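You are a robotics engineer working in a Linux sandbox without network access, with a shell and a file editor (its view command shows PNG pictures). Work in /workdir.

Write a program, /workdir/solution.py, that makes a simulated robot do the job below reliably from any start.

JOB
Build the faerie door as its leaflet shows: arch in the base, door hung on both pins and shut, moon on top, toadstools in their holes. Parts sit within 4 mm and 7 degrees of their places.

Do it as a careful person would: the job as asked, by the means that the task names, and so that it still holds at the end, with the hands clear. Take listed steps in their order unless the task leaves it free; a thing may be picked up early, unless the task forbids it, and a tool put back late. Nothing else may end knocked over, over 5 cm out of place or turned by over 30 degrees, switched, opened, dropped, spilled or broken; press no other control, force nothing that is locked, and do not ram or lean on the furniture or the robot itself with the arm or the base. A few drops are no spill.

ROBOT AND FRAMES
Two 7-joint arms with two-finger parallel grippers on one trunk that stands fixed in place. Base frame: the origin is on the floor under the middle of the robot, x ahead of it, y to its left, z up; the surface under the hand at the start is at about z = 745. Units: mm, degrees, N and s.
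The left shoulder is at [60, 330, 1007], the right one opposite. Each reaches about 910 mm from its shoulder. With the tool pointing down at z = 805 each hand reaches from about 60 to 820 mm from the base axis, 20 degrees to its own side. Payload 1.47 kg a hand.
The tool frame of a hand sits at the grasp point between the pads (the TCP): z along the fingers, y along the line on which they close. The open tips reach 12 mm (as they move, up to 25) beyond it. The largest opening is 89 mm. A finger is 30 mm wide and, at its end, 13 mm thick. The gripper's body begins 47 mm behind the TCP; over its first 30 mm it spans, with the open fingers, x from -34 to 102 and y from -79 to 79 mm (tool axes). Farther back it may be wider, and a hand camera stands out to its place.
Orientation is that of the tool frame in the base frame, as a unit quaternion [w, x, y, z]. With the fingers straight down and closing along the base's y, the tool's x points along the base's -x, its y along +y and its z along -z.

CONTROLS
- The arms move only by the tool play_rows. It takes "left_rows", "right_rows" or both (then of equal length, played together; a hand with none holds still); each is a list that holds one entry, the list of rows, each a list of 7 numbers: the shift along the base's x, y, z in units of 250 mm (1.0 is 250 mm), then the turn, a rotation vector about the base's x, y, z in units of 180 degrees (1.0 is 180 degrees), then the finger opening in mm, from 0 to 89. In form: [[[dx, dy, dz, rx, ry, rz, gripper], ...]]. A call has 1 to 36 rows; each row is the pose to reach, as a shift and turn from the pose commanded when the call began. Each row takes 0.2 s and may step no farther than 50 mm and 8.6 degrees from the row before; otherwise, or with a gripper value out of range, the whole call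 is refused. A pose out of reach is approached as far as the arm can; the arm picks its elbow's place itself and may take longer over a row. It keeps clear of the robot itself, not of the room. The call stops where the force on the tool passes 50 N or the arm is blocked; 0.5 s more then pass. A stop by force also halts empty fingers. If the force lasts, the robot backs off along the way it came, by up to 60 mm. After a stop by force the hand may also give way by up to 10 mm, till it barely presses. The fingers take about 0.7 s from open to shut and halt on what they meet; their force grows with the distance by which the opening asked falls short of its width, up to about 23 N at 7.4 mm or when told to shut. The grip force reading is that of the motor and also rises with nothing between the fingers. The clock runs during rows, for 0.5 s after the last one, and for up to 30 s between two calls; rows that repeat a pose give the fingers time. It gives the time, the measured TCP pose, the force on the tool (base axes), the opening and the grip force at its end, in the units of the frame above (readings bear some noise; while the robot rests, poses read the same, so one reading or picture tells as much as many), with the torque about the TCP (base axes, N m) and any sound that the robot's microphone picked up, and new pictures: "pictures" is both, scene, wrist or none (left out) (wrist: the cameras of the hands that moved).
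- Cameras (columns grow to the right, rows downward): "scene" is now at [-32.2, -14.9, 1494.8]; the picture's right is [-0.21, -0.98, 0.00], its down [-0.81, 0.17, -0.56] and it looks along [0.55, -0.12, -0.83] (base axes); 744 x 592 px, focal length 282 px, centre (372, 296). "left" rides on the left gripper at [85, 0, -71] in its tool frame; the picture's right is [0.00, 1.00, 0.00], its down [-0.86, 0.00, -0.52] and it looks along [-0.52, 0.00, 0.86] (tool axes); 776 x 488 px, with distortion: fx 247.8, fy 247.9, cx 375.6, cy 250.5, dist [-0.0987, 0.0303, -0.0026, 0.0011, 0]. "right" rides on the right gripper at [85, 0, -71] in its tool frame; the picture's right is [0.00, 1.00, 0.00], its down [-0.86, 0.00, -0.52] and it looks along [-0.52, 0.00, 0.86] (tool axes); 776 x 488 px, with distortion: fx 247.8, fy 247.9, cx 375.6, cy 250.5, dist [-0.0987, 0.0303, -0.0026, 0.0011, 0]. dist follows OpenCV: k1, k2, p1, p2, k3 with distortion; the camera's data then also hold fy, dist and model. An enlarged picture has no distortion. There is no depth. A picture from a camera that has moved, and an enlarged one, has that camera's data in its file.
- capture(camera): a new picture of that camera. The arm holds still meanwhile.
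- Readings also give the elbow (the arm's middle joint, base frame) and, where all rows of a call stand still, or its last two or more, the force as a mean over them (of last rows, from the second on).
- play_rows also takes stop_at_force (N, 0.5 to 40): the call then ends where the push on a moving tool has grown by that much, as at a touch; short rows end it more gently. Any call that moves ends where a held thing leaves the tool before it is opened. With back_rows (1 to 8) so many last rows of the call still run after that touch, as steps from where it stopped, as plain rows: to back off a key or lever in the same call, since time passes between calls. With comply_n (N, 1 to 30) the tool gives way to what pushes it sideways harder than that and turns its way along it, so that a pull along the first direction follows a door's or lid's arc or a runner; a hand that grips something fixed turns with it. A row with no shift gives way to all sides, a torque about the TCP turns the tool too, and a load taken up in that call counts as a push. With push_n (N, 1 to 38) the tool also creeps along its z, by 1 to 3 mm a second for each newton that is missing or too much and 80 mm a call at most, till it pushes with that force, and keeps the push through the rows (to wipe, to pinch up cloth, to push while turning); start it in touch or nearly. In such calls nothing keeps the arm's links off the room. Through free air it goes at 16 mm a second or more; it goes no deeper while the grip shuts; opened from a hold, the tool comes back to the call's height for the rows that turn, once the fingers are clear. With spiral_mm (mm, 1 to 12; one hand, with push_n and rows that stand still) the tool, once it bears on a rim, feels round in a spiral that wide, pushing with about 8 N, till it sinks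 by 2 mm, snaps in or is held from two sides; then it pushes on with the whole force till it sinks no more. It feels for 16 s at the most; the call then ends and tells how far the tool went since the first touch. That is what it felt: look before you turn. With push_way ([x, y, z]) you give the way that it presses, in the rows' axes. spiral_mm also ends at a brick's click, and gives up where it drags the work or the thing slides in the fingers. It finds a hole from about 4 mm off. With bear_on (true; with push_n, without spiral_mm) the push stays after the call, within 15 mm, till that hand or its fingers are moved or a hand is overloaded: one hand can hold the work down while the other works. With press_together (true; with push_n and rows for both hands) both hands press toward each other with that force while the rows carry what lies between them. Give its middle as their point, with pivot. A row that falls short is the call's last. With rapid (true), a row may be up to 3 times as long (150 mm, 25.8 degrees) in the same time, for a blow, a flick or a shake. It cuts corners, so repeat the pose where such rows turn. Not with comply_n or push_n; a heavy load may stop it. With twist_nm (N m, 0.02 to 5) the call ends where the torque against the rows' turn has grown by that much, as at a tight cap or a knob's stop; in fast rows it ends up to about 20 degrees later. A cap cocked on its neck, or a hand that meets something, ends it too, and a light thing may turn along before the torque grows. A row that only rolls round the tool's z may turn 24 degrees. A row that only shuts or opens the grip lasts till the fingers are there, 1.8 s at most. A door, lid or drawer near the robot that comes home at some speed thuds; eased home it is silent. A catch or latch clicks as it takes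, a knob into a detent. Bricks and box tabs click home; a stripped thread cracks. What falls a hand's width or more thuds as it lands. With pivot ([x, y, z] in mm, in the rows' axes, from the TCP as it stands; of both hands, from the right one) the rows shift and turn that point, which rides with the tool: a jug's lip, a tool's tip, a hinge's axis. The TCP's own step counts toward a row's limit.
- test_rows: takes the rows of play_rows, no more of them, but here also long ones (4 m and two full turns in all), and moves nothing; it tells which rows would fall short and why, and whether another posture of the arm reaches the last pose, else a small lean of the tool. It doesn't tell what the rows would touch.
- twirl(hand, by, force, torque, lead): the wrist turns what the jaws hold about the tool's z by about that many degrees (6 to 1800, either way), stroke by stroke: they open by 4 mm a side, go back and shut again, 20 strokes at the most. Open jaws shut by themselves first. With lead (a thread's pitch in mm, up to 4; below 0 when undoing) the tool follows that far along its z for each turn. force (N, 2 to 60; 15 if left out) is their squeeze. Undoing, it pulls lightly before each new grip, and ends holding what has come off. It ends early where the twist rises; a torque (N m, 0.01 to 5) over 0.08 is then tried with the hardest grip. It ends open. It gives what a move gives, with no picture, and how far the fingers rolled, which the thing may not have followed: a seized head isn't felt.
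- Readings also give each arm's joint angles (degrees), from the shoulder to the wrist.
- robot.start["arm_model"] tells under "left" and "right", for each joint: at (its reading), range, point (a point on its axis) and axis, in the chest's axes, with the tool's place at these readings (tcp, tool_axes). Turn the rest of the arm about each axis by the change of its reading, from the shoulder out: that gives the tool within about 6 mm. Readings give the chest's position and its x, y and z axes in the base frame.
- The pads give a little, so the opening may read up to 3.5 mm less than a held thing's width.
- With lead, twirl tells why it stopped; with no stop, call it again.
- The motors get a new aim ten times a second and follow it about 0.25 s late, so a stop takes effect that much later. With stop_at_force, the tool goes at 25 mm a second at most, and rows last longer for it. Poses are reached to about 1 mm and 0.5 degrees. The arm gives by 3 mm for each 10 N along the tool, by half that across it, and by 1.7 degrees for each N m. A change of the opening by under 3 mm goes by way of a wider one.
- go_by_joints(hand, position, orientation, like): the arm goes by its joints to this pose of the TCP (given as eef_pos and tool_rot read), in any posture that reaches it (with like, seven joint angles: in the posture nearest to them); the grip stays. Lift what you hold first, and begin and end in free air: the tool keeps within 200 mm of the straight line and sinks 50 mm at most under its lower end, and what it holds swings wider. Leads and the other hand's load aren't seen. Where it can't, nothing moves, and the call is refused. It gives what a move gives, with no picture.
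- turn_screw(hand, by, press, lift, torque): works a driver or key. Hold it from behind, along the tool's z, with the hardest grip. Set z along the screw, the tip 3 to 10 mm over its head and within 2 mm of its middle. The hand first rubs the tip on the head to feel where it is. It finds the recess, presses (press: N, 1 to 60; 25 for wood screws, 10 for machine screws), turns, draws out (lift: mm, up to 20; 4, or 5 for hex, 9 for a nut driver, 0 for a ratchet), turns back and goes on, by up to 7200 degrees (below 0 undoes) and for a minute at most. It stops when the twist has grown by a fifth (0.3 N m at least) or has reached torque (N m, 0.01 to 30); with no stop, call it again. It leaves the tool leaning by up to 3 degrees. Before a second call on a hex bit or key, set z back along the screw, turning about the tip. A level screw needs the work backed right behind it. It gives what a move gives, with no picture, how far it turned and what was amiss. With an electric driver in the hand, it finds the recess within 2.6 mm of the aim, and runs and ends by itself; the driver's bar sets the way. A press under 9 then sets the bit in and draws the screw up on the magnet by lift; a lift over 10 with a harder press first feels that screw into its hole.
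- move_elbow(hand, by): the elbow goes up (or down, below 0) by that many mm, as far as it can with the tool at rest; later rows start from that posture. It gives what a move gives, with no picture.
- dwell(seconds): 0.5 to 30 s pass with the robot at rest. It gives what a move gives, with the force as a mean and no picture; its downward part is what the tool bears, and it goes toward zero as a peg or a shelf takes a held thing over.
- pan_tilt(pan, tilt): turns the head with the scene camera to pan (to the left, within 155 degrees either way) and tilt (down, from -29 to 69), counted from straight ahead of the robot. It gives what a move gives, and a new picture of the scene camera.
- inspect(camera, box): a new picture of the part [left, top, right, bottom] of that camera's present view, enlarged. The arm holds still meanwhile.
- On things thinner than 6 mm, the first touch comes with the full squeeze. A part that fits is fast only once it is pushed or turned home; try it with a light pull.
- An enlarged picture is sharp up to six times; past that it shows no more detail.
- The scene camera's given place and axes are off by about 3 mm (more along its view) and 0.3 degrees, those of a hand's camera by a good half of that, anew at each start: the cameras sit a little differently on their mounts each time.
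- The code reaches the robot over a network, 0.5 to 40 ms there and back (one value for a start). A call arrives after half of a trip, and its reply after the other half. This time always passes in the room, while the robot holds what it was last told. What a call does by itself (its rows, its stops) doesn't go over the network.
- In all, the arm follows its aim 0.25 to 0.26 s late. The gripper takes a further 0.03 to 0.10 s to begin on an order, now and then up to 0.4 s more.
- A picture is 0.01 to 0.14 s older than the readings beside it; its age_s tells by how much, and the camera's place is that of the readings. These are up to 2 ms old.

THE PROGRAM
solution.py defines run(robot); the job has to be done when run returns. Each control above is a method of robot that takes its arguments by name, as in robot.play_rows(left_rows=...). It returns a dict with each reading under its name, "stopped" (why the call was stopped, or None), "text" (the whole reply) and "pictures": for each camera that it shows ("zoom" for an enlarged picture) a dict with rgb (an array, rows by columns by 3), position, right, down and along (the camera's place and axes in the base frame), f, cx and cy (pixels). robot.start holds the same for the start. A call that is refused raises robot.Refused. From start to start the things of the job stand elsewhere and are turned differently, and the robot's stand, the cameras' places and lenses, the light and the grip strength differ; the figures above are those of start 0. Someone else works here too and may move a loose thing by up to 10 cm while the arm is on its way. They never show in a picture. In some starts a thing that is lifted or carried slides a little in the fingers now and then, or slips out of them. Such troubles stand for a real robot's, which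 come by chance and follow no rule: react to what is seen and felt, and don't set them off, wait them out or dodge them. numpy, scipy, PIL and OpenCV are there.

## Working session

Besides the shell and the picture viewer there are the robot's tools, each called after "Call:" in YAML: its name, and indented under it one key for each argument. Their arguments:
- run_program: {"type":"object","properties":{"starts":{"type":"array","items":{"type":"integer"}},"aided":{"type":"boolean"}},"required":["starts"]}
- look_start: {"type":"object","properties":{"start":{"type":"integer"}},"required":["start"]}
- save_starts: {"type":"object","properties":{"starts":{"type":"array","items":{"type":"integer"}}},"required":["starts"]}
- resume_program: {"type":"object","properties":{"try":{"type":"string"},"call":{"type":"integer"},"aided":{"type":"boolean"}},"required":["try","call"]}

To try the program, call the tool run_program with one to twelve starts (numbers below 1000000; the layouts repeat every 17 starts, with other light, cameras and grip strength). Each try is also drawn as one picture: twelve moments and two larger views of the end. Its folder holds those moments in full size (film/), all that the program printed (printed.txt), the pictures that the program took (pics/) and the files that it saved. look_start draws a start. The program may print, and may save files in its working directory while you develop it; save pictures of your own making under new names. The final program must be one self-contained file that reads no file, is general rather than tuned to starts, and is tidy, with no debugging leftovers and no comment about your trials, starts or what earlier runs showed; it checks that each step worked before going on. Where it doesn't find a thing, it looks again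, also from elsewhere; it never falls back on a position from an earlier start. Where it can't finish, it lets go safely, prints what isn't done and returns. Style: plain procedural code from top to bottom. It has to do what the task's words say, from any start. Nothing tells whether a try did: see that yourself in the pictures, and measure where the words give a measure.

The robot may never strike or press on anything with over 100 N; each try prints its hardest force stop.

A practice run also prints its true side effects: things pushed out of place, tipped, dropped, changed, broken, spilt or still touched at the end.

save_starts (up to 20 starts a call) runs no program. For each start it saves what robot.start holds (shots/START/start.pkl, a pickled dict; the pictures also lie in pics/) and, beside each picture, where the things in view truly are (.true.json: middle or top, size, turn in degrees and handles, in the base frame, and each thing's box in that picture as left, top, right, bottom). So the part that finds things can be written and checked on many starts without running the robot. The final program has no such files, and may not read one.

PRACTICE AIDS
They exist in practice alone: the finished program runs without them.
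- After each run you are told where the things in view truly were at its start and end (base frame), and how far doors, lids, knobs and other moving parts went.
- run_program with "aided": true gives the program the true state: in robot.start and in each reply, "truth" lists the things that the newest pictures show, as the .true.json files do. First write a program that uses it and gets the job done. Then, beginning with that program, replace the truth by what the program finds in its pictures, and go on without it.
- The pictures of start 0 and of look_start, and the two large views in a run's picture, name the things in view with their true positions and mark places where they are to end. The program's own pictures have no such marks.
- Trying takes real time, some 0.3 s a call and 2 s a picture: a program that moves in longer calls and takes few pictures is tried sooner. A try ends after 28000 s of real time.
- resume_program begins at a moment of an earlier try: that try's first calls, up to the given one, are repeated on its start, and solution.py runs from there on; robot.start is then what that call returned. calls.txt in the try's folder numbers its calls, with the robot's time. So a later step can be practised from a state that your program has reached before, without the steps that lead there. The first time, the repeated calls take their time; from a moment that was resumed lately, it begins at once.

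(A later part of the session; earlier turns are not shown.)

```bash
cd /workdir && cat dev/src/50* 
```

```text
# ---------------------------------------------------------------- looking

PARTS = ('arch', 'door', 'moon', 'red', 'purple')
FLAT = (20, 20, 0.01, 0.002, 0.002, 10)  # the doubt about a thing that stands flat at a known height
WHITE = {}  # for each camera: the table's colour
MOUNT = {}  # for each camera: its pose on the hand, or the correction of its given pose on the head


def camera_pose(picture):
    left, _, right = np.linalg.svd(np.array([picture['right'], picture['down'], picture['along']]).T)
    return pose(picture['position'], left @ right)


def eye(camera):
    return (STATE['scene'] if camera == 'scene' else tool(camera)) @ MOUNT[camera]


def robot_parts():
    """The hands and the links of the arms, which may hide things."""
    parts = [(hand_shape(round(STATE[hand + '_grip_width'])), tool(hand)) for hand in HANDS]
    for hand in HANDS:
        shoulder, elbow, wrist = forward(hand, joints(hand))[1][[1, 3, 5]]
        for a, b in ((elbow, shoulder), (wrist, elbow)):
            parts.append((ARM_LINK, pose(a, turn(unit(np.cross(Z, b - a)), angle(Z, b - a)))))
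    return parts


def photograph(camera, points, margin=15):
    """An enlarged picture of the points, with some mm around them."""
    lens = STATE['robot'].start['pictures'][camera]
    local = apply(inverse(eye(camera)), points)
    depth = np.maximum(local[:, 2:], 40)
    flat = np.vstack([(local[:, :2] + side * margin) / depth for side in (-1, 1)]).clip(-1.3, 1.3)
    k1, k2 = lens.get('dist', (0, 0))[:2]
    r2 = (flat ** 2).sum(axis=1, keepdims=True)
    size = np.array(lens['rgb'].shape[1::-1])
    pixels = (flat * (1 + k1 * r2 + k2 * r2 ** 2) * lens['f'] + (lens['cx'], lens['cy'])).clip(0, size)
    half = size / 2 * np.clip((np.ptp(pixels, axis=0) / size).max(), 1 / 6, 1)
    centre = np.clip((pixels.min(axis=0) + pixels.max(axis=0)) / 2, half, size - half)
    box = np.rint([*(centre - half), *(centre + half)]).astype(int).tolist()
    picture = command('inspect', camera=camera, box=box)['pictures']['zoom']
    shot = dict(rgb=cv2.GaussianBlur(np.float32(picture['rgb']), (0, 0), 0.8), f=picture['f'], maps={},
                camera=eye(camera), centre=np.array([picture['cx'], picture['cy']]) - 0.5, hands=robot_parts())
    if camera not in WHITE:
        WHITE[camera] = table_colour(shot)
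    shot['rgb'] /= WHITE[camera]
    return shot


def table_colour(shot):
    grid = apply(WORLD['table'], [(x, y, 0) for x in range(-350, 351, 10) for y in range(-220, 221, 10)])
    pixels = project(shot, grid)[0]
    u, v = np.rint(pixels[framed(shot, pixels)]).astype(int).T
    colours = shot['rgb'][v, u]
    greyness = colours.min(axis=1) / (colours.max(axis=1) + 1)
    colours = colours[greyness >= min(0.75, np.percentile(greyness, 85))]
    return np.median(colours[colours.sum(axis=1) >= np.percentile(colours.sum(axis=1), 40)], axis=0)


def corners(name, T=None):
    return apply(WORLD[name] if T is None else T, SHAPES[name]['corners'])


def in_the_way(name, supports=True):
    """The other things that may hide some of this one."""
    names = PARTS + (('base', 'board') if supports else ())
    return ([(SHAPES[n], WORLD[n]) for n in names if n != name and n in WORLD]
            + [(SHAPES[n], tool(hand) @ G) for hand, (n, G) in HELD.items() if n != name])


def viewpoint(hand, middle, distance, sights, name=None, lean=10):
    """Takes the hand to where its camera sees the middle from a new side. Gives whether it could."""
    lens, now, options = MOUNT[hand][:3, 3], joints(hand), []
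    spot = lens + distance * np.array([-0.36, 0, 0.93])
    probes = apply(WORLD[name], painted(SHAPES[name])[:60, :3]) if name in WORLD else middle[None]
    for yaw, tilt, back in product(range(0, 360, 30), (-15, 0, 15, 30, 45), (0, 50, 110)):
        R = turn(Z, yaw) @ DOWN @ turn(Y, -tilt)
        T = pose(middle - R @ (spot + back * unit(spot - lens)), R)
        sight = unit(apply(T, lens) - middle)
        sameness = max([0] + [45 - angle(sight, earlier) for earlier in sights])
        options.append((sameness + 0.15 * back + 0.4 * abs(tilt - lean), T, sight))
    options.sort(key=lambda option: option[0])
    scored = []
    for cost, T, sight in options:
        if scored and cost > min(score[0] for score in scored) and len(scored) > 5:
            break
        q = posture(hand, T)
        if q is not None and room(hand, T, q, 89, HELD.get(hand)) > 12:
            covered = hidden(probes, apply(T, lens), in_the_way(name, False)).mean()
            scored.append((cost + 0.05 * abs(q - now).max() + 60 * covered, T, sight))
    for _, T, sight in sorted(scored, key=lambda score: score[0])[:4]:
        if travel(hand, T):
            sights.append(sight)
            return True
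    return False


def views(hand, name, leans=(10, 10), margin=20):
    """Pictures of a thing from several sides."""
    shape, sights = SHAPES[name], []
    middle, distance = apply(WORLD[name], shape['middle']), 165 + 0.9 * shape['radius']
    return [photograph(hand, corners(name), margin) for lean in leans if viewpoint(hand, middle, distance, sights, name, lean)]


def nearest_hand(point):
    """The hand to look with: the one that is out already, unless the point is far from it."""
    def cost(hand):
        distance = np.linalg.norm((point - shoulder(hand))[:2])
        return max(distance, 600) + 0.1 * distance + 60 * parked(hand)
    return min(HANDS, key=cost)


def measure(name, T, shots, reaches=(6, 3, 1.5, 1), doubt=(20,) * 6, axes=np.eye(3)):
    """Fits a thing to pictures. Gives its pose, and from 0 to 1 how sure it is that the thing is there."""
    others = in_the_way(name)
    T, met, _ = fit(SHAPES[name], T, shots, reaches, doubt, axes, others)
    return T, met * min(1, colour_share(SHAPES[name], T, shots, others, SHAPES[name]['paint']) / 0.7)


def measure_part(name, T, shots, reaches=(6, 3, 1.5, 1)):
    """Like measure. The arch and the door look much alike from front and back, so their ironwork decides which it is."""
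    found = [measure(name, T @ pose(R=turn(Z, spin)), shots, reaches) for spin in ((0, 180) if name in ('arch', 'door') else (0,))]
    return max(found, key=lambda it: it[1] + 0.5 * colour_share(SHAPES[name], it[0], shots, in_the_way(name), PAINTS.index('iron')))


def align(shot, name, reaches, doubt):
    """Corrects a picture's camera by a thing whose pose is known. Gives the correction and the share of edges met."""
    _, met, correction = fit(SHAPES[name], WORLD[name], [shot], reaches, (0.001,) * 6, others=in_the_way(name), mount=doubt)
    shot['camera'] = shot['camera'] @ correction
    return correction, met


def rests(name, T):
    """Whether a part at T would touch something without sinking into the table or the leaflet."""
    points = apply(T, SHAPES[name]['points'])
    gap = {n: least_gap(SHAPES[n], WORLD[n], points) for n in WORLD if n not in (name, 'unknown', 'clutter', 'walls')}
    return min(gap.values()) < 8 and gap['table'] > -6 and gap.get('leaflet', 0) > -8


def search(name, shots, points):
    """The likeliest pose of a part near any of the points, however it lies, and how sure that is."""
    shape, others, found = SHAPES[name], in_the_way(name, False), [(None, 0)]
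    skin = shape['skin'][shape['skin'][:, 6] == shape['paint'], :3]
    if 'leaflet' in WORLD:
        points = points[gaps(SHAPES['leaflet'], apply(inverse(WORLD['leaflet']), points)) > 6]
    for spot in colour_spots(shape, shots, points, others, 5):
        Rs = Rotation.from_quat(RANDOM.normal(size=(1500, 4))).as_matrix()
        ps = spot - np.einsum('nij,nj->ni', Rs, RANDOM.choice(skin, len(Rs)))
        for guess, _ in climb(shape, Rs, ps, shots, others):
            T, sure = measure_part(name, guess, shots, (8, 4, 2, 1.5))
            found.append((T, sure * (1 if rests(name, T) else 0.4)))
        if max(sure for _, sure in found) > 0.5:
            break
    return max(found, key=lambda candidate: candidate[1])


def search_flat(name, shots, z, yaws, ahead=(280, 800)):
    """The likeliest pose of a thing that stands flat at height z, and how sure that is."""
    Rs = np.array([turn(Z, yaw) for yaw in RANDOM.uniform(*yaws, 2500)])
    ps = RANDOM.uniform((ahead[0], -480, z), (ahead[1], 480, z), (len(Rs), 3))
    found = []
    for guess, score in climb(SHAPES[name], Rs, ps, shots, in_the_way(name, False), np.array([X, Y]), np.array([Z])):
        for spin in (0, 180):
            T = guess @ pose(R=turn(Z, spin))
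            if yaws[0] <= np.degrees(np.arctan2(T[1, 0], T[0, 0])) <= yaws[1]:
                T, sure = measure(name, T, shots, (16, 8, 4, 2), FLAT)
                found.append((T, sure * min(1, max(score, 0) / 0.6)))
    return max(found + [(None, 0)], key=lambda candidate: candidate[1])


def search_leaflet(shots):
    """The leaflet stands behind the board, facing the robot."""
    x, _, z = WORLD['table'][:3, 3]
    return search_flat('leaflet', shots, z, (-125, -55), (x + 150, x + 450))


def grid_around(T, half_width, half_depth, step=8):
    """Points over the table around a pose."""
    xs, ys = np.arange(-half_width, half_width + 1, step), np.arange(-half_depth, half_depth + 1, step)
    return apply(T, list(product(xs, ys, (6, 16, 35, 60, 80, 120))))


def set_board(T):
    WORLD.update(board=T, table=T, clutter=pose(T[:3, 3]))


def scene_picture(pan, tilt):
    """Both arms out of the way, and the table as the head sees it."""
    for hand in HANDS:
        park(hand)
    STATE['scene'] = camera_pose(command('pan_tilt', pan=pan, tilt=tilt)['pictures']['scene'])
    return photograph('scene', apply(WORLD['table'], list(product((-450, 450), (-250, 380), (0, 220)))), 0)


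def find_furniture():
    """The board, the base and the leaflet, roughly, from the head; it looks again where it is in doubt."""
    best = dict(board=0.15, base=0.15, leaflet=0.15)
    for pan, tilt in ((0, 52), (-12, 47), (12, 56)):
        shots, z = [scene_picture(pan, tilt)], WORLD['table'][2, 3]
        for name in best:
            T, sure = (search_flat(name, shots, z, (-175, -5)) if name == 'board' else
                       search_flat(name, shots, z + 9, (-180, 180)) if name == 'base' else search_leaflet(shots))
            if sure > best[name]:
                WORLD[name], best[name] = T, sure
                if name == 'board':
                    set_board(T)
        if min(best.values()) > 0.3:
            break
    if 'board' not in WORLD or 'base' not in WORLD:
        raise Setback('the board or the base is not to be seen')


def calibration_views(hand):
    """Pictures of the base at several turns and leans of the hand, and the base's pose that suits them all."""
    for _ in range(3):
        shots = views(hand, 'base', (0, 35, 0, 35))
        T, _, correction = fit(SHAPES['base'], WORLD['base'], shots, (16, 8, 4, 2, 1.5, 1), (20, 20, 20, 0.005, 0.005, 20), mount=1)
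        met = [fit(SHAPES['base'], T, [dict(shot, camera=shot['camera'] @ correction)], (1.5,), (0.001,) * 6)[1] for shot in shots]
        if len(shots) > 2 and min(met) > 0.25:
            WORLD['base'] = T
            return shots, T
        find_furniture()
    raise Setback(f'the {hand} camera does not see the base')


def calibrate():
    """Finds how each camera sits on its hand, and the height of the board."""
    expected, near = WORLD['base'][2, 3], nearest_hand(WORLD['base'][:3, 3])
    seen = {hand: calibration_views(hand) for hand in (near, other_hand(near))}
    height = np.median([expected] + [T[2, 3] for _, T in seen.values()])
    for hand, (shots, T) in seen.items():
        WORLD['base'], _, correction = fit(SHAPES['base'], shifted(T, Z * (height - T[2, 3])), shots, (16, 8, 4, 2, 1.5, 1), FLAT, mount=1)
        MOUNT[hand] = MOUNT[hand] @ correction
    set_board(shifted(WORLD['board'], Z * (height - 9 - WORLD['board'][2, 3])))


def overview(hand):
    """Wide pictures of the board and the table around it, from above."""
    shots, sights = [], []
    for x in (-120, 120, 0):
        middle = apply(WORLD['board'], (x, 0, 20))
        if viewpoint(hand, middle, 340, sights, lean=0):
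            shots.append(photograph(hand, apply(WORLD['board'], list(product((x - 230, x + 230), (-220, 220), (0,)))), 0))
    return shots


def find_parts(shots):
    """Confirms each part where it was last seen, or else searches the whole table for it."""
    for name in ('door', 'red', 'purple', 'moon', 'arch'):
        if any(name == held for held, _ in HELD.values()):
            continue
        T, sure = measure_part(name, WORLD[name], shots, (8, 4, 2, 1.5)) if name in WORLD else (None, 0)
        if sure < 0.4:
            T, sure = max((T, sure), search(name, shots, grid_around(WORLD['board'], 400, 300)), key=lambda found: found[1])
        WORLD.pop(name, None)
        if sure > 0.15:
            WORLD[name] = T


def survey():
    """Looks over the whole table from a safe height."""
    for hand in HANDS:
        rise(hand)
    WORLD['unknown'] = WORLD['table']
    shots = overview(nearest_hand(WORLD['board'][:3, 3]))
    del WORLD['unknown']
    set_board(measure('board', WORLD['board'], shots, (16, 8, 4, 2), FLAT)[0])
    scene = scene_picture(RANDOM.uniform(-8, 8), 52)
    T, sure = measure('base', WORLD['base'], shots, (8, 4, 2), FLAT)
    if sure < 0.3:
        T, sure = search_flat('base', shots, WORLD['base'][2, 3], (-180, 180))
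    WORLD['base'] = T if sure > 0.2 else WORLD['base']
    MOUNT['scene'] = MOUNT['scene'] @ align(scene, 'base', (16, 8, 4, 2), 1.5)[0]
    T, sure = search_leaflet([scene])
    if sure > 0.2:
        WORLD['leaflet'] = T
    find_parts(shots + [scene])


def locate(name):
    """Measures a thing from close by; if it is not where it was, looks around it and then over the whole table."""
    for _ in range(5):
        if name in WORLD:
            before = WORLD[name]
            hand = nearest_hand(before[:3, 3])
            shots = views(hand, name) or views(other_hand(hand), name)
            T, sure = measure_part(name, before, shots) if shots else (None, 0)
            if sure < 0.45 and shots and name in PARTS:
                ground = pose((*apply(before, SHAPES[name]['middle'])[:2], WORLD['table'][2, 3]))
                T, sure = max((T, sure), search(name, shots, grid_around(ground, 100, 100, 5)), key=lambda found: found[1])
            if sure > 0.3:
                WORLD[name] = T
                if len(shots) > 1 and np.linalg.norm(corners(name).mean(axis=0) - corners(name, before).mean(axis=0)) < 25:
                    return shots
                continue
        survey()
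    raise Setback(f'the {name} is not to be found')
```

```bash
cd /workdir && cat dev/src/60* 
```

```text
# ---------------------------------------------------------------- choosing grasps and places

# Ways to hold each part: the middle between the pads, the closing axis, the width, how far the tips best reach
# past the middle, how far the hand may lean about that axis from over the part's top, and a cost.
GRIPS = dict(arch=[((0, 0, 139), Y, 16, 24, 40, 0), ((45, 0, 65), X, 22, 9, 180, 10), ((-45, 0, 62), X, 22, 9, 180, 15)],
             door=[((0, 0, 98), Y, 6, 18, 40, 0), ((0, 0, 47), X, 74, 6, 180, 10)],
             moon=[((0, 0, 7), Y, 14, 4, 120, 0), ((0, 0, 22), Y, 11, 10, 180, 6), ((0, 0, 30), X, 40, 18, 180, 6)],
             red=[((0, 0, 62.7), X, 48, 16, 180, 0), ((0, 0, 34), X, 14, 8, 120, 15)],
             purple=[((0, 0, 48), X, 36, 16, 180, 0), ((0, 0, 22), X, 10.4, 7, 120, 15)])
# The turns from upright at which each part lies still.
LYING = dict(arch=[-90 * X, 86 * X], door=[-90 * X, 90 * X], moon=[-92 * X, 92 * X, 66 * Y, -66 * Y], red=[74 * X], purple=[74 * X])


@lru_cache(maxsize=None)
def grasps(name):
    """All tool poses in a part's frame that put enough of the pads on it."""
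    found, skin = [], SHAPES[name]['skin']
    for grip, (middle, axis, width, best_depth, most_lean, cost) in enumerate(GRIPS[name]):
        side, tip = (skin[:, :3] - middle) @ axis, fingertip(width)
        touch = (abs(abs(side) - width / 2) < 0.8) & (np.sign(side) * (skin[:, 3:6] @ axis) > 0.8)
        variants = []
        for lean, depth, aside in product(range(-most_lean, most_lean + 1, 10), range(best_depth, -7, -2), (0, -5, 5, -9, 9, -13, 13)):
            R = turn(axis, lean) @ np.array([np.cross(axis, -Z), axis, -Z]).T
            T = pose(middle + R @ (aside, 0, depth - tip), R)
            x, _, z = apply(inverse(T), skin[touch, :3]).T
            covered = ((abs(x) < 15) & (z < tip - 0.7) & (z > tip - 37)).sum()
            variants.append((T, covered, lean, 0.3 * (best_depth - depth + abs(aside))))
        most = max(covered for _, covered, _, _ in variants)
        for (T, covered, lean, penalty), spin in product(variants, (0, 180)):
            T = T @ pose(R=turn(Z, spin))
            hinges_unseen = name in ('arch', 'door') and T[0, 0] > 0.5
            if covered > (0.08 if name == 'door' and grip else 0.25) * most:
                found.append(dict(T=T, width=width, kind=(grip, lean, spin),
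                                  cost=cost + penalty + 30 * (1 - covered / most) + 12 * hinges_unseen))
    return sorted(found, key=lambda grasp: grasp['cost'])


def hung(degrees):
    """The door on its pins and opened so far, in the arch's frame."""
    return pose(HINGE_ON_ARCH, turn(Z, -degrees)) @ pose(-HINGE_ON_DOOR)


def place(host, seat, depth, aside=(0, 0, 0), cost=0):
    """A part's seat in a host's frame. It is lowered by depth, after coming in from aside."""
    return dict(host=host, seat=seat, depth=depth, aside=np.array(aside, float), cost=cost)


def homes(name):
    """Where the leaflet has each part."""
    if name == 'arch':
        return [place('base', pose((0, 32, 13.7)), 14.3)]
    if name == 'door':
        return [place('arch', hung(a), 15.5, (0, -20, 0), 0.1 * abs(a - 70)) for a in range(50, 111, 10)]
    if name == 'moon':
        return [place('arch', pose((0, 0, 153), turn(Z, spin)), 8.5) for spin in (0, 180)]
    hole = (68, -26, 13) if name == 'red' else (-73.9, -28, 13)
    return [place('base', pose(hole, turn(Z, spin)), 15) for spin in range(0, 360, 20)]


def on_board(name, lean):
    """The roomiest spots on the board for a part that leans so, best with its top towards the robot."""
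    R, spots = turn(lean), np.array(list(product(range(-170, 171, 34), range(-100, 101, 25))))
    middle, lowest = R @ SHAPES[name]['middle'], (SHAPES[name]['corners'] @ R.T)[:, 2].min()
    taken = np.vstack([apply(inverse(WORLD['board']) @ WORLD[n], SHAPES[n]['points'])
                       for n in (*PARTS, 'base', 'board') if n in WORLD and n != name])
    taken = taken[taken[:, 2] > 12]
    clear = (np.linalg.norm(spots[:, None] - taken[:, :2], axis=2) - 0.3 * taken[:, 2]).min(axis=1)
    return [place('board', pose((*spots[i], 9), turn(Z, spin)) @ pose((-middle[0], -middle[1], -lowest), R), 0,
                  cost=0.15 * (clear.max() - clear[i]) + 6 * (1 + (turn(Z, spin) @ R)[1, 2]))
            for i in np.argsort(-clear)[:10] for spin in range(0, 360, 30)]


def stands(name):
    """Where a part can stand upright, to be taken anew."""
    if name == 'moon':
        return on_board(name, 0 * X)
    spot = dict(arch=(-130, 70, 9), door=(-130, -40, 9), red=(100, -95.2, 9), purple=(170, -95.2, 9))[name]
    return [place('board', pose(spot, turn(Z, spin)), 12) for spin in range(0, 360, 20 if 'round' in SHAPES[name] else 180)]


def beds(name, T):
    """Where a part can lie: a list of places for each way of lying, the least turn from T first."""
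    leans = sorted(LYING[name], key=lambda lean: angle(turn(lean)[2], T[2, :3]))
    return [on_board(name, lean) for lean in leans]


def raised(goal, height, aside=0):
    """A part's pose at a height over the mouth of its seat."""
    return WORLD[goal['host']] @ shifted(goal['seat'], Z * (goal['depth'] + height) + aside * goal['aside'])


def freed(name, T):
    """Where a part is lifted to first: up, and the door also out from over the pins."""
    hinge = apply(inverse(WORLD['arch']) @ T, HINGE_ON_DOOR) - HINGE_ON_ARCH if name == 'door' and 'arch' in WORLD else None
    near_pins = hinge is not None and np.linalg.norm(hinge) < 25
    return shifted(T, 25 * Z - (20 * WORLD['arch'][:3, 1] if near_pins else 0))


def clear_of(name, grasp):
    """The tool's pose in the part's frame when drawn back till the fingers are clear of it."""
    x, _, z = apply(inverse(grasp), SHAPES[name]['points']).T
    return grasp @ pose((0, 0, z[abs(x) < 25].min() - 45))


def opened(width):
    return min(89, width + 14)


def reaches(hand, poses, opening, **options):
    """Joint angles at the last pose, if the arm can pass through all with room to spare; else None."""
    q = None
    for T in poses:
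        q = posture(hand, T, q)
        if q is None or room(hand, T, q, opening, **options) < 0:
            return None
    return q


def fits_hand(name, grasp):
    """Whether nothing but the pads would touch the part."""
    points, width = apply(inverse(grasp['T']), SHAPES[name]['points']), grasp['width']
    return all(least_gap(hand_shape(round(opening)), pose((0, 0, -back)), points) > least
               for opening, back, least in ((width + 2, 0, 0.5), (opened(width), 0, 2), (opened(width), 20, 2)))


def can_take(hand, name, T, grasp, **options):
    at, clear = T @ grasp['T'], T @ clear_of(name, grasp['T'])
    options['ignore'] = (*options.get('ignore', ()), name)
    return (reaches(hand, [at, between(at, clear, 0.4), clear], opened(grasp['width']), **options) is not None
            and reaches(hand, [at, shifted(at, 25 * Z), freed(name, T) @ grasp['T']], grasp['width'], **options) is not None)


def can_put(hand, name, grasp, goal, **options):
    seat, load = raised(goal, -goal['depth']), (name, inverse(grasp['T']))
    if not can_take(hand, name, seat, grasp, **options):
        return False
    ignore = (name, *options.pop('ignore', ()))
    return (reaches(hand, [seat @ grasp['T']], grasp['width'], load=load, ignore=(*ignore, goal['host']), **options) is not None
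            and reaches(hand, [raised(goal, h, a) @ grasp['T'] for h, a in ((5, 0), (5, 1), (22, 1))], grasp['width'],
                        load=load, ignore=ignore, **options) is not None)


def lean_cost(tools):
    lean = np.degrees(np.arccos(np.clip(-tools[..., 2, 2], -1, 1)))
    return np.where(lean < 82, 0.3 * lean + 0.006 * lean ** 2, np.inf)


def stretch(hand, tools):
    """A cost for wrists far from the shoulder, or very near it."""
    wrists = tools[..., :2, 3] - 250 * tools[..., :2, 2]
    distance = np.linalg.norm(wrists - shoulder(hand)[:2], axis=-1)
    return 0.04 * np.maximum(distance - 540, 0) + 0.04 * np.maximum(340 - distance, 0) + np.where(distance > 790, np.inf, 0)


def lowest_tip(T, width):
    tips = [(x, y * (width / 2 + 6), fingertip(width) - z) for x, z in ((-16, 2.5), (-13.5, 0), (13.5, 0), (16, 2.5)) for y in (-1, 1)]
    return apply(T, tips)[:, 2].min()


def same_poses(name):
    """The poses in which a part would look just as it does."""
    T = WORLD[name]
    if 'round' not in SHAPES[name]:
        return [T]
    level = unit(np.cross(Z, T[:3, 2]))
    T = pose(T[:3, 3], np.array([level, np.cross(T[:3, 2], level), T[:3, 2]]).T) if angle(T[:3, 2], Z) > 1 else T
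    return [T @ pose(R=turn(Z, spin)) for spin in range(0, 180, 15)]


def plan_move(name, goals, tried, most=500, **options):
    """The easiest hand and grasp that take a part from where it is to one of the goals, or None."""
    floor, seats = corners(name)[:, 2].min(), np.array([raised(goal, -goal['depth']) for goal in goals])
    mouth = seats[0, 2, 3] + goals[0]['depth'] if seats[0, 2, 2] > 0.9 else WORLD['board'][2, 3] + 9
    takes, costs = [], []
    for T in same_poses(name):
        kinds = []
        for number, grasp in enumerate(grasps(name)):
            at, there = T @ grasp['T'], seats @ grasp['T']
            if (at[2, 2] > -0.3 or there[0, 2, 2] > -0.1 or kinds.count(grasp['kind']) > 1
                    or lowest_tip(at, grasp['width']) < floor + 0.8 or lowest_tip(there[0], grasp['width']) < mouth + 1.5):
                continue
            kinds.append(grasp['kind'])
            turning = np.degrees(np.arccos(np.clip((there[:, :3, :3] * at[:3, :3]).sum(axis=(1, 2)) / 2 - 0.5, -1, 1)))
            for hand in HANDS:
                takes.append((hand, T, number))
                costs.append(grasp['cost'] + lean_cost(at) + lean_cost(there) + 0.02 * turning + [goal['cost'] for goal in goals]
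                             + stretch(hand, at) + stretch(hand, there) + 2 * parked(hand) + 8 * tried.count((name, hand, grasp['kind'])))
    costs, good_takes, good_puts, routes = np.reshape(costs, (-1, len(goals))), {}, {}, 0
    for take, put in zip(*np.unravel_index(np.argsort(costs, axis=None), costs.shape)):
        hand, T, number = takes[take]
        grasp, goal = grasps(name)[number], goals[put]
        if costs[take, put] > most or len(good_takes) + len(good_puts) > 2000 or routes > 8:
            break
        if take not in good_takes and good_puts.get((hand, number, put), True):
            good_takes[take] = fits_hand(name, grasp) and can_take(hand, name, T, grasp, **options)
        if good_takes.get(take) and (hand, number, put) not in good_puts:
            good_puts[hand, number, put] = can_put(hand, name, grasp, goal, **options)
        if good_takes.get(take) and good_puts[hand, number, put]:
            start, end = freed(name, T) @ grasp['T'], raised(goal, 22, 1) @ grasp['T']
            q0, q1, now, routes = posture(hand, start), posture(hand, end), WORLD.pop(name), routes + 1
            path = q0 is not None and q1 is not None and route(hand, start, q0, end, q1, grasp['width'], (name, inverse(grasp['T'])))
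            WORLD[name] = T if path else now
            if path:
                return hand, grasp, goal
    return None


def first_plan(name, ways, tried):
    """The plan for the first of the (goals, options) ways that has one, or None."""
    return next(filter(None, (plan_move(name, goals, tried, **options) for goals, options in ways)), None)


def ways_home(name):
    return [(homes(name), options) for options in (dict(extra=6, most=30), dict(extra=2, most=45), {})]


def ways_to_stand(name):
    return [] if standing(name) else [(stands(name), options) for options in (dict(extra=6, most=70), {})]


def ways_to_lie(name):
    return [(goals, options) for options in (dict(extra=3), {}, dict(ignore=('clutter',))) for goals in beds(name, WORLD[name])]


def standing(name):
    """Whether a part is in its rack; the moon has none, and stands on the board."""
    T = inverse(WORLD['board']) @ WORLD[name]
    return T[2, 2] > 0.99 and abs(T[2, 3] - 9) < 3 if name == 'moon' else any(sits(name, WORLD[name], goal) for goal in stands(name))


def neighbours(name):
    """The parts still to come that lie loose near a part or near its place, nearest first."""
    spots = np.array([apply(WORLD[name], SHAPES[name]['middle']), raised(homes(name)[0], 0)[:3, 3]])
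    later = [n for n in PARTS[PARTS.index(name) + 1:] if n in WORLD and not at_home(n)]
    distance = {n: np.linalg.norm((spots - apply(WORLD[n], SHAPES[n]['middle']))[:, :2], axis=1).min() for n in later}
    return sorted((n for n in later if distance[n] < 150), key=distance.get)


def sits(name, T, goal):
    """Whether a part at T is in a goal's seat."""
    seat = raised(goal, -goal['depth'])
    distance, turned = apart(T, seat)
    return distance < 2.5 and (angle(T[:3, 2], seat[:3, 2]) < 5.5 if 'round' in SHAPES[name] else turned < 4.5)


def on_pins(T):
    """Whether the door at T would be down on both pins."""
    rings = np.outer((22, 72), Z)
    return np.linalg.norm(apply(inverse(WORLD['arch']) @ T, HINGE_ON_DOOR + rings) - HINGE_ON_ARCH - rings, axis=1).max() < 2.8


def door_angle():
    """How far the door stands open."""
    door = inverse(WORLD['arch']) @ WORLD['door']
    return -np.degrees(np.arctan2(door[1, 0], door[0, 0]))


def at_home(name):
    if name not in WORLD or homes(name)[0]['host'] not in WORLD:
        return False
    return on_pins(WORLD[name]) if name == 'door' else any(sits(name, WORLD[name], goal) for goal in homes(name))
```

```bash
cd /workdir && cat dev/src/70* dev/src/90*
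```

```text
# ---------------------------------------------------------------- handling parts

# The arch would rock along with a spiral, so its pins are felt for by taps at these offsets.
PROBES = [1.8 * turn(Z, bearing) @ X for bearing in (0, 180, 60, 240, 120, 300)]


def set_grip(hand, opening):
    play(hand, [tool(hand)] * 6, opening)


def take(hand, name, grasp):
    """Checks from just over the part that it is still there, then grips and lifts it."""
    clear = clear_of(name, grasp['T'])
    if not travel(hand, WORLD[name] @ clear, opened(grasp['width'])):
        raise Setback(f'there is no clear path to the {name}')
    T, sure = measure(name, WORLD[name], [photograph(hand, corners(name))], (4, 2, 1), (2, 2, 0.1, 0.1, 0.1, 1))
    if sure < 0.25 or np.linalg.norm(corners(name, T) - corners(name), axis=1).max() > 4:
        raise Setback(f'the {name} is not where it was')
    WORLD[name] = T
    settle(hand, T @ clear @ pose((0, 0, 10)))
    if feel(hand, T @ grasp['T'], 4, 4):
        play(hand, [tool(hand) @ pose((0, 0, -1))])
    elif apart(tool(hand), T @ grasp['T'])[0] > 0.8:
        settle(hand, T @ grasp['T'], stop_at_force=4)
    if apart(tool(hand), T @ grasp['T'])[0] < 4:
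        set_grip(hand, 0)
    if abs(STATE[hand + '_grip_width'] - grasp['width'] + 1) > 4:
        set_grip(hand, opened(grasp['width']))
        follow(hand, line(tool(hand), T @ clear, 8))
        raise Setback(f'the fingers did not close on the {name}')
    offset = (inverse(tool(hand)) @ WORLD.pop(name) @ grasp['T'])[:3, 3]
    HELD[hand] = name, shifted(inverse(grasp['T']), offset * (1, 0, 1))
    up = shifted(tool(hand), 25 * Z)
    follow(hand, line(tool(hand), up, 4) + line(up, shifted(tool(hand), (freed(name, T) - T)[:3, 3]), 6))


def side_views(hand, host, points):
    """Pictures from the head and the idle hand, each set right by the host in it."""
    around = np.vstack([points, corners(host).clip(points.min(axis=0) - 110, points.max(axis=0) + 110)])
    shots = [photograph(camera, around, 10) for camera in ('scene', other_hand(hand))]
    return [shot for shot in shots if align(shot, host, (5, 2.5, 1.5), 0.5)[1] > 0.25]


def measure_hold(hand, host):
    """Sees how the part sits in the fingers now; it may have slid or turned between the pads. Gives by how much."""
    name, hold = HELD[hand]
    frame, shape, before = tool(hand), SHAPES[name], tool(hand) @ hold
    shots = [photograph(hand, corners(name, before), 15)] + side_views(hand, host, corners(name, before))
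    doubt = (6, 0.7, 6, 3 if 'round' in shape else 0.7, 5, 0.7)
    Rs = np.array([turn(frame[:3, 1], spin) for spin in RANDOM.normal(0, 12, 200)])
    ps = frame[:3, 3] + Rs @ (before - frame)[:3, 3] + RANDOM.normal(0, 7, (200, 2)) @ frame[:3, [0, 2]].T
    guesses = climb(shape, Rs @ before[:3, :3], ps, shots, in_the_way(name), frame[:3, [0, 2]].T, frame[:3, [1]].T)
    found = [measure(name, guess, shots, (5, 2.5, 1.2, 1), doubt, frame[:3, :3]) for guess in [before] + [T for T, _ in guesses]]
    T, sure = max(found, key=lambda candidate: candidate[1] - 0.004 * min(sum(apart(candidate[0], before)), 15))
    if sure > 0.2:
        HELD[hand] = name, inverse(frame) @ T
    return np.linalg.norm(corners(name, frame @ HELD[hand][1]) - corners(name, before), axis=1).max()


def measure_host(hand, host):
    """Sees whether the thing that the part goes into is still in its place, and just where. The arch rocks a little in its sockets."""
    near = corners(host) if host != 'board' else apply(tool(hand) @ HELD[hand][1], list(product((-130, 130), (-130, 130), (0,))))
    shots, rocking = [photograph(hand, near, 8)], 0.3 if host == 'arch' else 0.01
    found = [measure(host, WORLD[host], shots, reaches, (1, 1, 0.15, rocking, rocking, 0.5)) for reaches in ((3, 2, 1), (10, 6, 3, 2, 1))]
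    T, sure = max(found, key=lambda candidate: candidate[1])
    if sure > 0.25:
        WORLD[host] = T
    return sure > 0.25


def carrying(hand, T):
    """The tool's pose that puts the held part at T."""
    return T @ inverse(HELD[hand][1])


def line_up(hand, goal):
    """Brings the part just over its seat, looking again after each large correction."""
    for _ in range(3):
        if measure_hold(hand, goal['host']) < 3:
            break
        settle(hand, carrying(hand, raised(goal, 14, 1)), stop_at_force=5)
    if goal['aside'].any():
        feel(hand, carrying(hand, raised(goal, 5, 1)), 4, 5)
    settle(hand, carrying(hand, raised(goal, 4)), stop_at_force=5)


def lower(hand, goal):
    """Lowers the part by touch, and feels round for the seat if it lands on a rim. Gives whether it went in."""
    name, host, depth = HELD[hand][0], goal['host'], goal['depth']
    seat = carrying(hand, raised(goal, -depth))
    below = shifted(seat, -2.5 * Z)

    def height():
        return tool(hand)[2, 3] - seat[2, 3]

    feel(hand, below, 1.5, 3)
    if not depth:
        return True
    rough = height() > 1.5
    if height() > depth - 3 and host != 'arch':
        play(hand, [tool(hand)] * 2, push_n=5, spiral_mm=3, push_way=[0, 0, -1])
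    for aside in PROBES if host == 'arch' else ():
        if height() > depth - 3:
            over = shifted(seat, aside + (depth + 3) * Z)
            play(hand, [shifted(tool(hand), 3 * Z), over, over] + line(over, shifted(below, aside), 1.5), stop_at_force=3)
    if 1.5 < height() <= depth - 3:
        feel(hand, shifted(tool(hand), -(height() + 2.5) * Z), 1, 8)
    if rough:
        measure_host(hand, host)
    measure_hold(hand, host)
    T = tool(hand) @ HELD[hand][1]
    return on_pins(T) if goal['aside'].any() else sits(name, T, goal)


def lift_out(hand, goal):
    up = shifted(tool(hand), Z * max(carrying(hand, raised(goal, 6))[2, 3] - tool(hand)[2, 3], 3))
    follow(hand, line(tool(hand), up, 3) + line(up, carrying(hand, raised(goal, 14, 1)), 4, 2))


def let_go(hand):
    name, hold = HELD.pop(hand)
    WORLD[name] = tool(hand) @ hold
    set_grip(hand, opened(STATE[hand + '_grip_width']))
    follow(hand, line(tool(hand), WORLD[name] @ clear_of(name, inverse(hold)), 8))


def put(hand, goal):
    """Carries the held part to a goal and seats it there."""
    name, host = HELD[hand][0], goal['host']
    for attempt in range(5):
        over = carrying(hand, raised(goal, 22, 1))
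        if apart(tool(hand), over)[0] > 15 and not travel(hand, over):
            raise Setback(f'there is no clear path for the {name}')
        if not measure_host(hand, host):
            locate(host)
            continue
        line_up(hand, goal)
        if lower(hand, goal):
            return let_go(hand)
        lift_out(hand, goal)
    raise Setback(f'the {name} does not go in')


def put_down(hand):
    """Frees the hand safely: the part goes back to a stand or onto the board, or else straight down."""
    name, hold = HELD[hand]
    grasp = dict(T=inverse(hold), width=STATE[hand + '_grip_width'])
    goals = sum(beds(name, tool(hand) @ hold), stands(name))
    goals.sort(key=lambda goal: lean_cost(raised(goal, 0) @ grasp['T']) + goal['cost'])
    goal = next((goal for goal in goals if can_put(hand, name, grasp, goal)), None)
    try:
        if goal:
            put(hand, goal)
    finally:
        if hand in HELD:
            height = corners(name, tool(hand) @ HELD[hand][1])[:, 2].min() - WORLD['table'][2, 3]
            feel(hand, shifted(tool(hand), -height * Z), 3, 4)
            let_go(hand)


def shut_door():
    """Eases the door shut with the edge of the closed fingers."""
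    start, fingers = door_angle(), hand_shape(0)['corners']
    for away, along, spin in product((10, 25, 40), (0, 20, -20), (90, -90)):
        R = turn(X, away) @ turn(Y, along) @ turn(Z, spin) @ DOWN
        tips = fingers[fingers[:, 2] > 10] @ R.T
        contact = pose((5 - tips[:, 0].mean(), -2.9 - tips[:, 1].max(), 88 - tips[:, 2].min()), R)
        sweep = [WORLD['arch'] @ hung(a) @ contact for a in np.r_[np.arange(start + 12, 12, -4), np.arange(12, -3.1, -1.5)]]
        back = WORLD['arch'] @ hung(12) @ contact
        coming, going = ([shifted(T, height * Z) for height in (45, 22, 0)] for T in (sweep[0], back))
        for hand in sorted(HANDS, key=lambda hand: hand != nearest_hand(back[:3, 3])):
            if (reaches(hand, coming, 0) is not None and reaches(hand, sweep[::2] + going[::-1], 0, ignore=('door',)) is not None
                    and abs(posture(hand, sweep[0]) - posture(hand, back)).max() < 170 and travel(hand, coming[0], 0)):
                if not feel(hand, sweep[0], 5, 5):
                    play(hand, sweep, stop_at_force=4)
                    WORLD['door'] = WORLD['arch'] @ hung(0)
                off = shifted(tool(hand), -10 * WORLD['arch'][:3, 1])
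                return follow(hand, line(tool(hand), off, 4) + line(off, shifted(off, 45 * Z), 10))
    raise Setback('no hand can reach the front of the door')


# ---------------------------------------------------------------- the job

def done(name):
    return at_home(name) and (name != 'door' or abs(door_angle()) < 2.5)


def check_host(name, shots):
    """Measures what a part sits in or on from the same pictures as the part, if it is near its seat."""
    home = homes(name)[0]
    host = home['host']
    if host in WORLD and np.linalg.norm((WORLD[name] - raised(home, 0))[:3, 3]) < 100:
        T, sure = measure(host, WORLD[host], shots, (4, 2, 1), (1, 1, 0.1, 0.01, 0.01, 0.5) if host == 'base' else (1,) * 6)
        if sure > 0.3:
            WORLD[host] = T


def next_move(name, tried):
    """Home if that can be done; else to where the part is easier to take, or a neighbour out of its way.

    Gives the part to move, and the hand, grasp and goal for it.
    """
    plan = first_plan(name, ways_home(name) + ways_to_stand(name), tried)
    if plan:
        return name, *plan
    moved = [mover for mover, _, _ in tried]
    for mover in sorted([name] * (not standing(name)) + neighbours(name), key=moved.count):
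        if mover != name:
            locate(mover)
        plan = first_plan(mover, ways_to_stand(mover) * (mover != name) + ways_to_lie(mover), tried)
        if plan:
            return mover, *plan
    plan = plan_move(name, homes(name), tried, ignore=('clutter',))
    if plan is None:
        raise Setback(f'there is no way to move the {name}')
    return name, *plan


def recover():
    for hand in HANDS:
        try:
            if hand in HELD:
                put_down(hand)
            rise(hand)
        except Setback as setback:
            print(setback)


def fit_part(name):
    """Does one step of the leaflet, and looks at the result. Gives whether it is done."""
    tried = []
    for _ in range(14):
        try:
            check_host(name, locate(name))
            if done(name):
                return True
            if at_home(name):
                shut_door()
                continue
            mover, hand, grasp, goal = next_move(name, tried)
            tried.append((mover, hand, grasp['kind']))
            take(hand, mover, grasp)
            put(hand, goal)
        except Setback as setback:
            print(f'{name}: {setback}')
            recover()
    return False


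def prepare():
    """Parks the arms, finds everything and calibrates the cameras."""
    WORLD.update(table=pose((480, -40, 745)), walls=pose())
    for hand in sorted(HANDS, key=lambda hand: apart(tool(hand), PARKED[hand])[0]):
        park(hand)
    find_furniture()
    WORLD['unknown'] = WORLD['table']
    calibrate()
    WORLD.update({name: raised(stands(name)[0], -12) for name in ('arch', 'door')})
    survey()


def unfinished():
    """A last look at the whole; gives the parts that are not as the leaflet shows."""
    shots = views(nearest_hand(WORLD['arch'][:3, 3]), 'arch', (25, 25, 25), 60)
    check_host('arch', shots)
    doubtful = []
    for name in PARTS:
        T, sure = measure(name, WORLD[name], shots, (4, 2, 1.5), (3,) * 6)
        WORLD[name] = T if sure > 0.3 else WORLD[name]
        if sure <= 0.3 or not done(name):
            doubtful.append(name)
    return doubtful


def touch_up():
    """Sets right what has shifted meanwhile, till a look at the whole shows nothing amiss. Gives what is not done."""
    for _ in range(3):
        doubtful = unfinished()
        left = [name for name in doubtful if not fit_part(name)]
        if left or not doubtful:
            break
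    return left


def run(robot):
    STATE.update(robot.start, robot=robot)
    GRIP.update(left=89.0, right=89.0)
    MOUNT.update({hand: inverse(tool(hand)) @ camera_pose(robot.start['pictures'][hand]) for hand in HANDS}, scene=pose())
    left = list(PARTS)
    try:
        prepare()
        while left and fit_part(left[0]):
            left.pop(0)
        if not left:
            left = touch_up()
        for hand in HANDS:
            park(hand)
    except Setback as setback:
        print(setback)
        recover()
    print('Not done: ' + ', '.join(left) if left else 'The faerie door is built.')


# ======== development logging
import time as _time, pickle as _pickle, os as _os, json as _json, traceback as _tb
_LOG = open('log.txt', 'w', buffering=1)
_os.makedirs('shots', exist_ok=True)
_MOST = [420, 3000]
_D = dict(calls=0, depth=0, n=0, t0=_time.time())
np.set_printoptions(suppress=True, precision=1, linewidth=200)
def _d(x):
    if isinstance(x, np.ndarray) and x.shape == (4, 4):
        return f"<{x[0,3]:.1f},{x[1,3]:.1f},{x[2,3]:.1f} yaw{np.degrees(np.arctan2(x[1,0],x[0,0])):.1f} z({x[0,2]:.3f},{x[1,2]:.3f},{x[2,2]:.2f})>"
    if isinstance(x, dict):
        if 'rgb' in x: return f"#{x.get('n')}"
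        if 'kind' in x: return f"grasp{x['kind']}c{x['cost']:.0f}{_d(x['T'])}"
        if 'host' in x: return f"goal({x['host']}{_d(x['seat'])})"
        return '{' + ','.join(f'{k}={_d(v)}' for k, v in list(x.items())[:3]) + '}' if 'planes' not in x else 'shape'
    if isinstance(x, (list, tuple)): return '[' + ','.join(_d(v) for v in x[:6]) + (f'..{len(x)}' if len(x) > 6 else '') + ']'
    if isinstance(x, np.ndarray): return str(x) if x.size < 8 else f'arr{x.shape}'
    if isinstance(x, float): return f'{x:.2f}'
    return str(x)
def _log(*a): print(f"{_D['calls']:3d} {_time.time()-_D['t0']:4.0f}s " + ' ' * _D['depth'], *a, file=_LOG)
def _wrap(name, enter=True, nargs=3):
    f = globals()[name]
    def g(*a, **k):
        if enter: _log(name, *[_d(x) for x in a[:nargs]], k or '')
        _D['depth'] += 1; t = _time.time()
        try: r = f(*a, **k)
        except Setback as e:
            _log('!!', name, e); raise
        finally: _D['depth'] -= 1
        if not enter: _log(name, *[_d(x) for x in a[:nargs]], '->', _d(r), f'({_time.time()-t:.1f}s)')
        elif r is not None: _log(name, '->', _d(r))
        return r
    globals()[name] = g
for _n in 'take put lower let_go put_down shut_door locate survey calibration_views fit_part unfinished recover line_up'.split(): _wrap(_n, nargs=3)
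for _n in 'search search_flat plan_move door_angle next_move'.split(): _wrap(_n, False, 1)
_route = route
def route(*a, **k):
    t = _time.time(); r = _route(*a, **k)
    if r is None or _time.time() - t > 1.5: _log('route', _d(a[1]), _d(a[3]), r and len(r), f'{_time.time()-t:.1f}s')
    return r
_OFF = dict(base=(0,0,14),arch=(0,-6.3,81),door=(-8,-5,56.5),moon=(0,0,18),red=(0,0,38),purple=(0,0,29),board=(0,0,10.5),leaflet=(0,0,132.5))
_NAMES = {'mossy base':'base','stone arch':'arch','teal faerie door':'door','gold moon topper':'moon','red toadstool':'red','purple toadstool':'purple','faerie door project board':'board','door leaflet':'leaflet'}
def _truth(name, T):
    for t in _D.get('truth') or ():
        if _NAMES.get(t['name']) == name and T is not None:
            return f"ERR{apply(T,_OFF[name])-t['centre']} tilt{angle(T[:3,2],Z):.1f}/{t['tilt']} yaw{(np.degrees(np.arctan2(T[1,0],T[0,0]))-t['yaw']+180)%360-180:.1f}"
    return ''
_measure = measure
def measure(name, T, shots, *a, **k):
    r = _measure(name, T, shots, *a, **k)
    import sys
    who = sys._getframe(1).f_code.co_name
    if who == '<listcomp>': who = sys._getframe(2).f_code.co_name
    if who == 'measure_part': who = sys._getframe(2 + (sys._getframe(1).f_code.co_name == '<listcomp>')).f_code.co_name
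    if who not in ('search', 'measure_hold', 'search_flat'):
        _log('measure', name, _d(shots), _d(r[0]), f'sure {r[1]:.2f} moved {np.array(apart(T, r[0]))}', _truth(name, r[0]))
        _pickle.dump((name, r[0], [s['n'] for s in shots], dict(WORLD)), open('fits.pkl', 'ab'))
    _D.setdefault('sures', []).append(round(r[1], 2))
    return r
_hold = measure_hold
def measure_hold(hand, host):
    name, G = HELD[hand]; _D['sures'] = []; _D['al'] = []
    change = _hold(hand, host); r = HELD[hand][1]
    _log('hold', name, f"#{_D['n']-2}", _D['al'], 'shift', r[:3,3]-G[:3,3], 'turn', turn_vector(r[:3,:3]@G[:3,:3].T), _D['sures'], _truth(name, tool(hand) @ r))
    _pickle.dump((name, tool(hand) @ r, [_D['n']-2, _D['n']-1, _D['n']], dict(WORLD)), open('fits.pkl', 'ab'))
    return change
_align = align
def align(shot, name, reaches, doubt):
    c, m = _align(shot, name, reaches, doubt)
    _D.setdefault('al', []).append(round(m, 2)); _pickle.dump(c, open(f"shots/{shot['n']}.align", 'wb'))
    if doubt > 1: _log('align', name, c[:3,3], turn_vector(c[:3,:3]).round(2).tolist(), round(m, 2))
    return c, m
_photograph = photograph
def photograph(camera, *a, **k):
    s = _photograph(camera, *a, **k); _D['n'] += 1; s['n'] = _D['n']
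    _pickle.dump(dict(jpg=cv2.imencode('.png', _D['raw'])[1], white=WHITE[camera], camera=s['camera'], f=s['f'], centre=s['centre'], cam=camera, mount=MOUNT[camera],
                      hands=[(round(STATE[h + '_grip_width']), tool(h)) for h in HANDS], world=dict(WORLD), links=[T for _, T in s['hands'][2:]], held=dict(HELD), truth=_D.get('truth')), open(f"shots/{s['n']}.pkl", 'wb'))
    return s
_command = command
def command(control, **k):
    _D['calls'] += 1
    if _D['calls'] > _MOST[0] or _time.time() - _D['t0'] > _MOST[1]: raise RuntimeError('dev guard')
    r = _command(control, **k)
    if control == 'inspect':
        _D['raw'] = r['pictures']['zoom']['rgb']; _D['truth'] = (r.get('truth') or []) + ([] if _D.get('tc') != STATE.get('clock_moved') else _D.get('truth') or []); _D['tc'] = STATE.get('clock_moved')
    else: STATE['clock_moved'] = _D['calls']
    if 'heard' in r.get('text', ''): _log('HEARD', r['text'][r['text'].index('heard'):][:60].split('\n')[0])
    return r
_play = play
def play(hand, poses, opening=None, **k):
    r = _play(hand, poses, opening, **k)
    q = joints(hand); e = tool(hand)[:3,3] - poses[-1][:3,3]
    _log('play', hand[0], len(poses), _d(poses[-1]), 'e', e, f'{apart(tool(hand), poses[-1])[1]:.1f}', 'F', np.array(STATE[hand + '_wrist_force']), 'w', STATE[hand + '_grip_width'], 'q', q.round().astype(int), k.get('stop_at_force', ''), (r or '')[-60:].replace('; the commanded pose is now the measured one', ''), 'SPIRAL' if 'spiral_mm' in k else '')
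    return r
_run = run
def run(robot):
    try: _run(robot)
    except Exception:
        _tb.print_exc(file=_LOG); print(_tb.format_exc()[-900:])
    for n in PARTS:
        try: _log('END', n, _d(inverse(WORLD[homes(n)[0]['host']]) @ WORLD[n]))
        except KeyError: pass
    print('calls', _D['calls'], 'pics', _D['n'], 'clock', STATE.get('clock'), 'real', round(_time.time() - _D['t0']))
```

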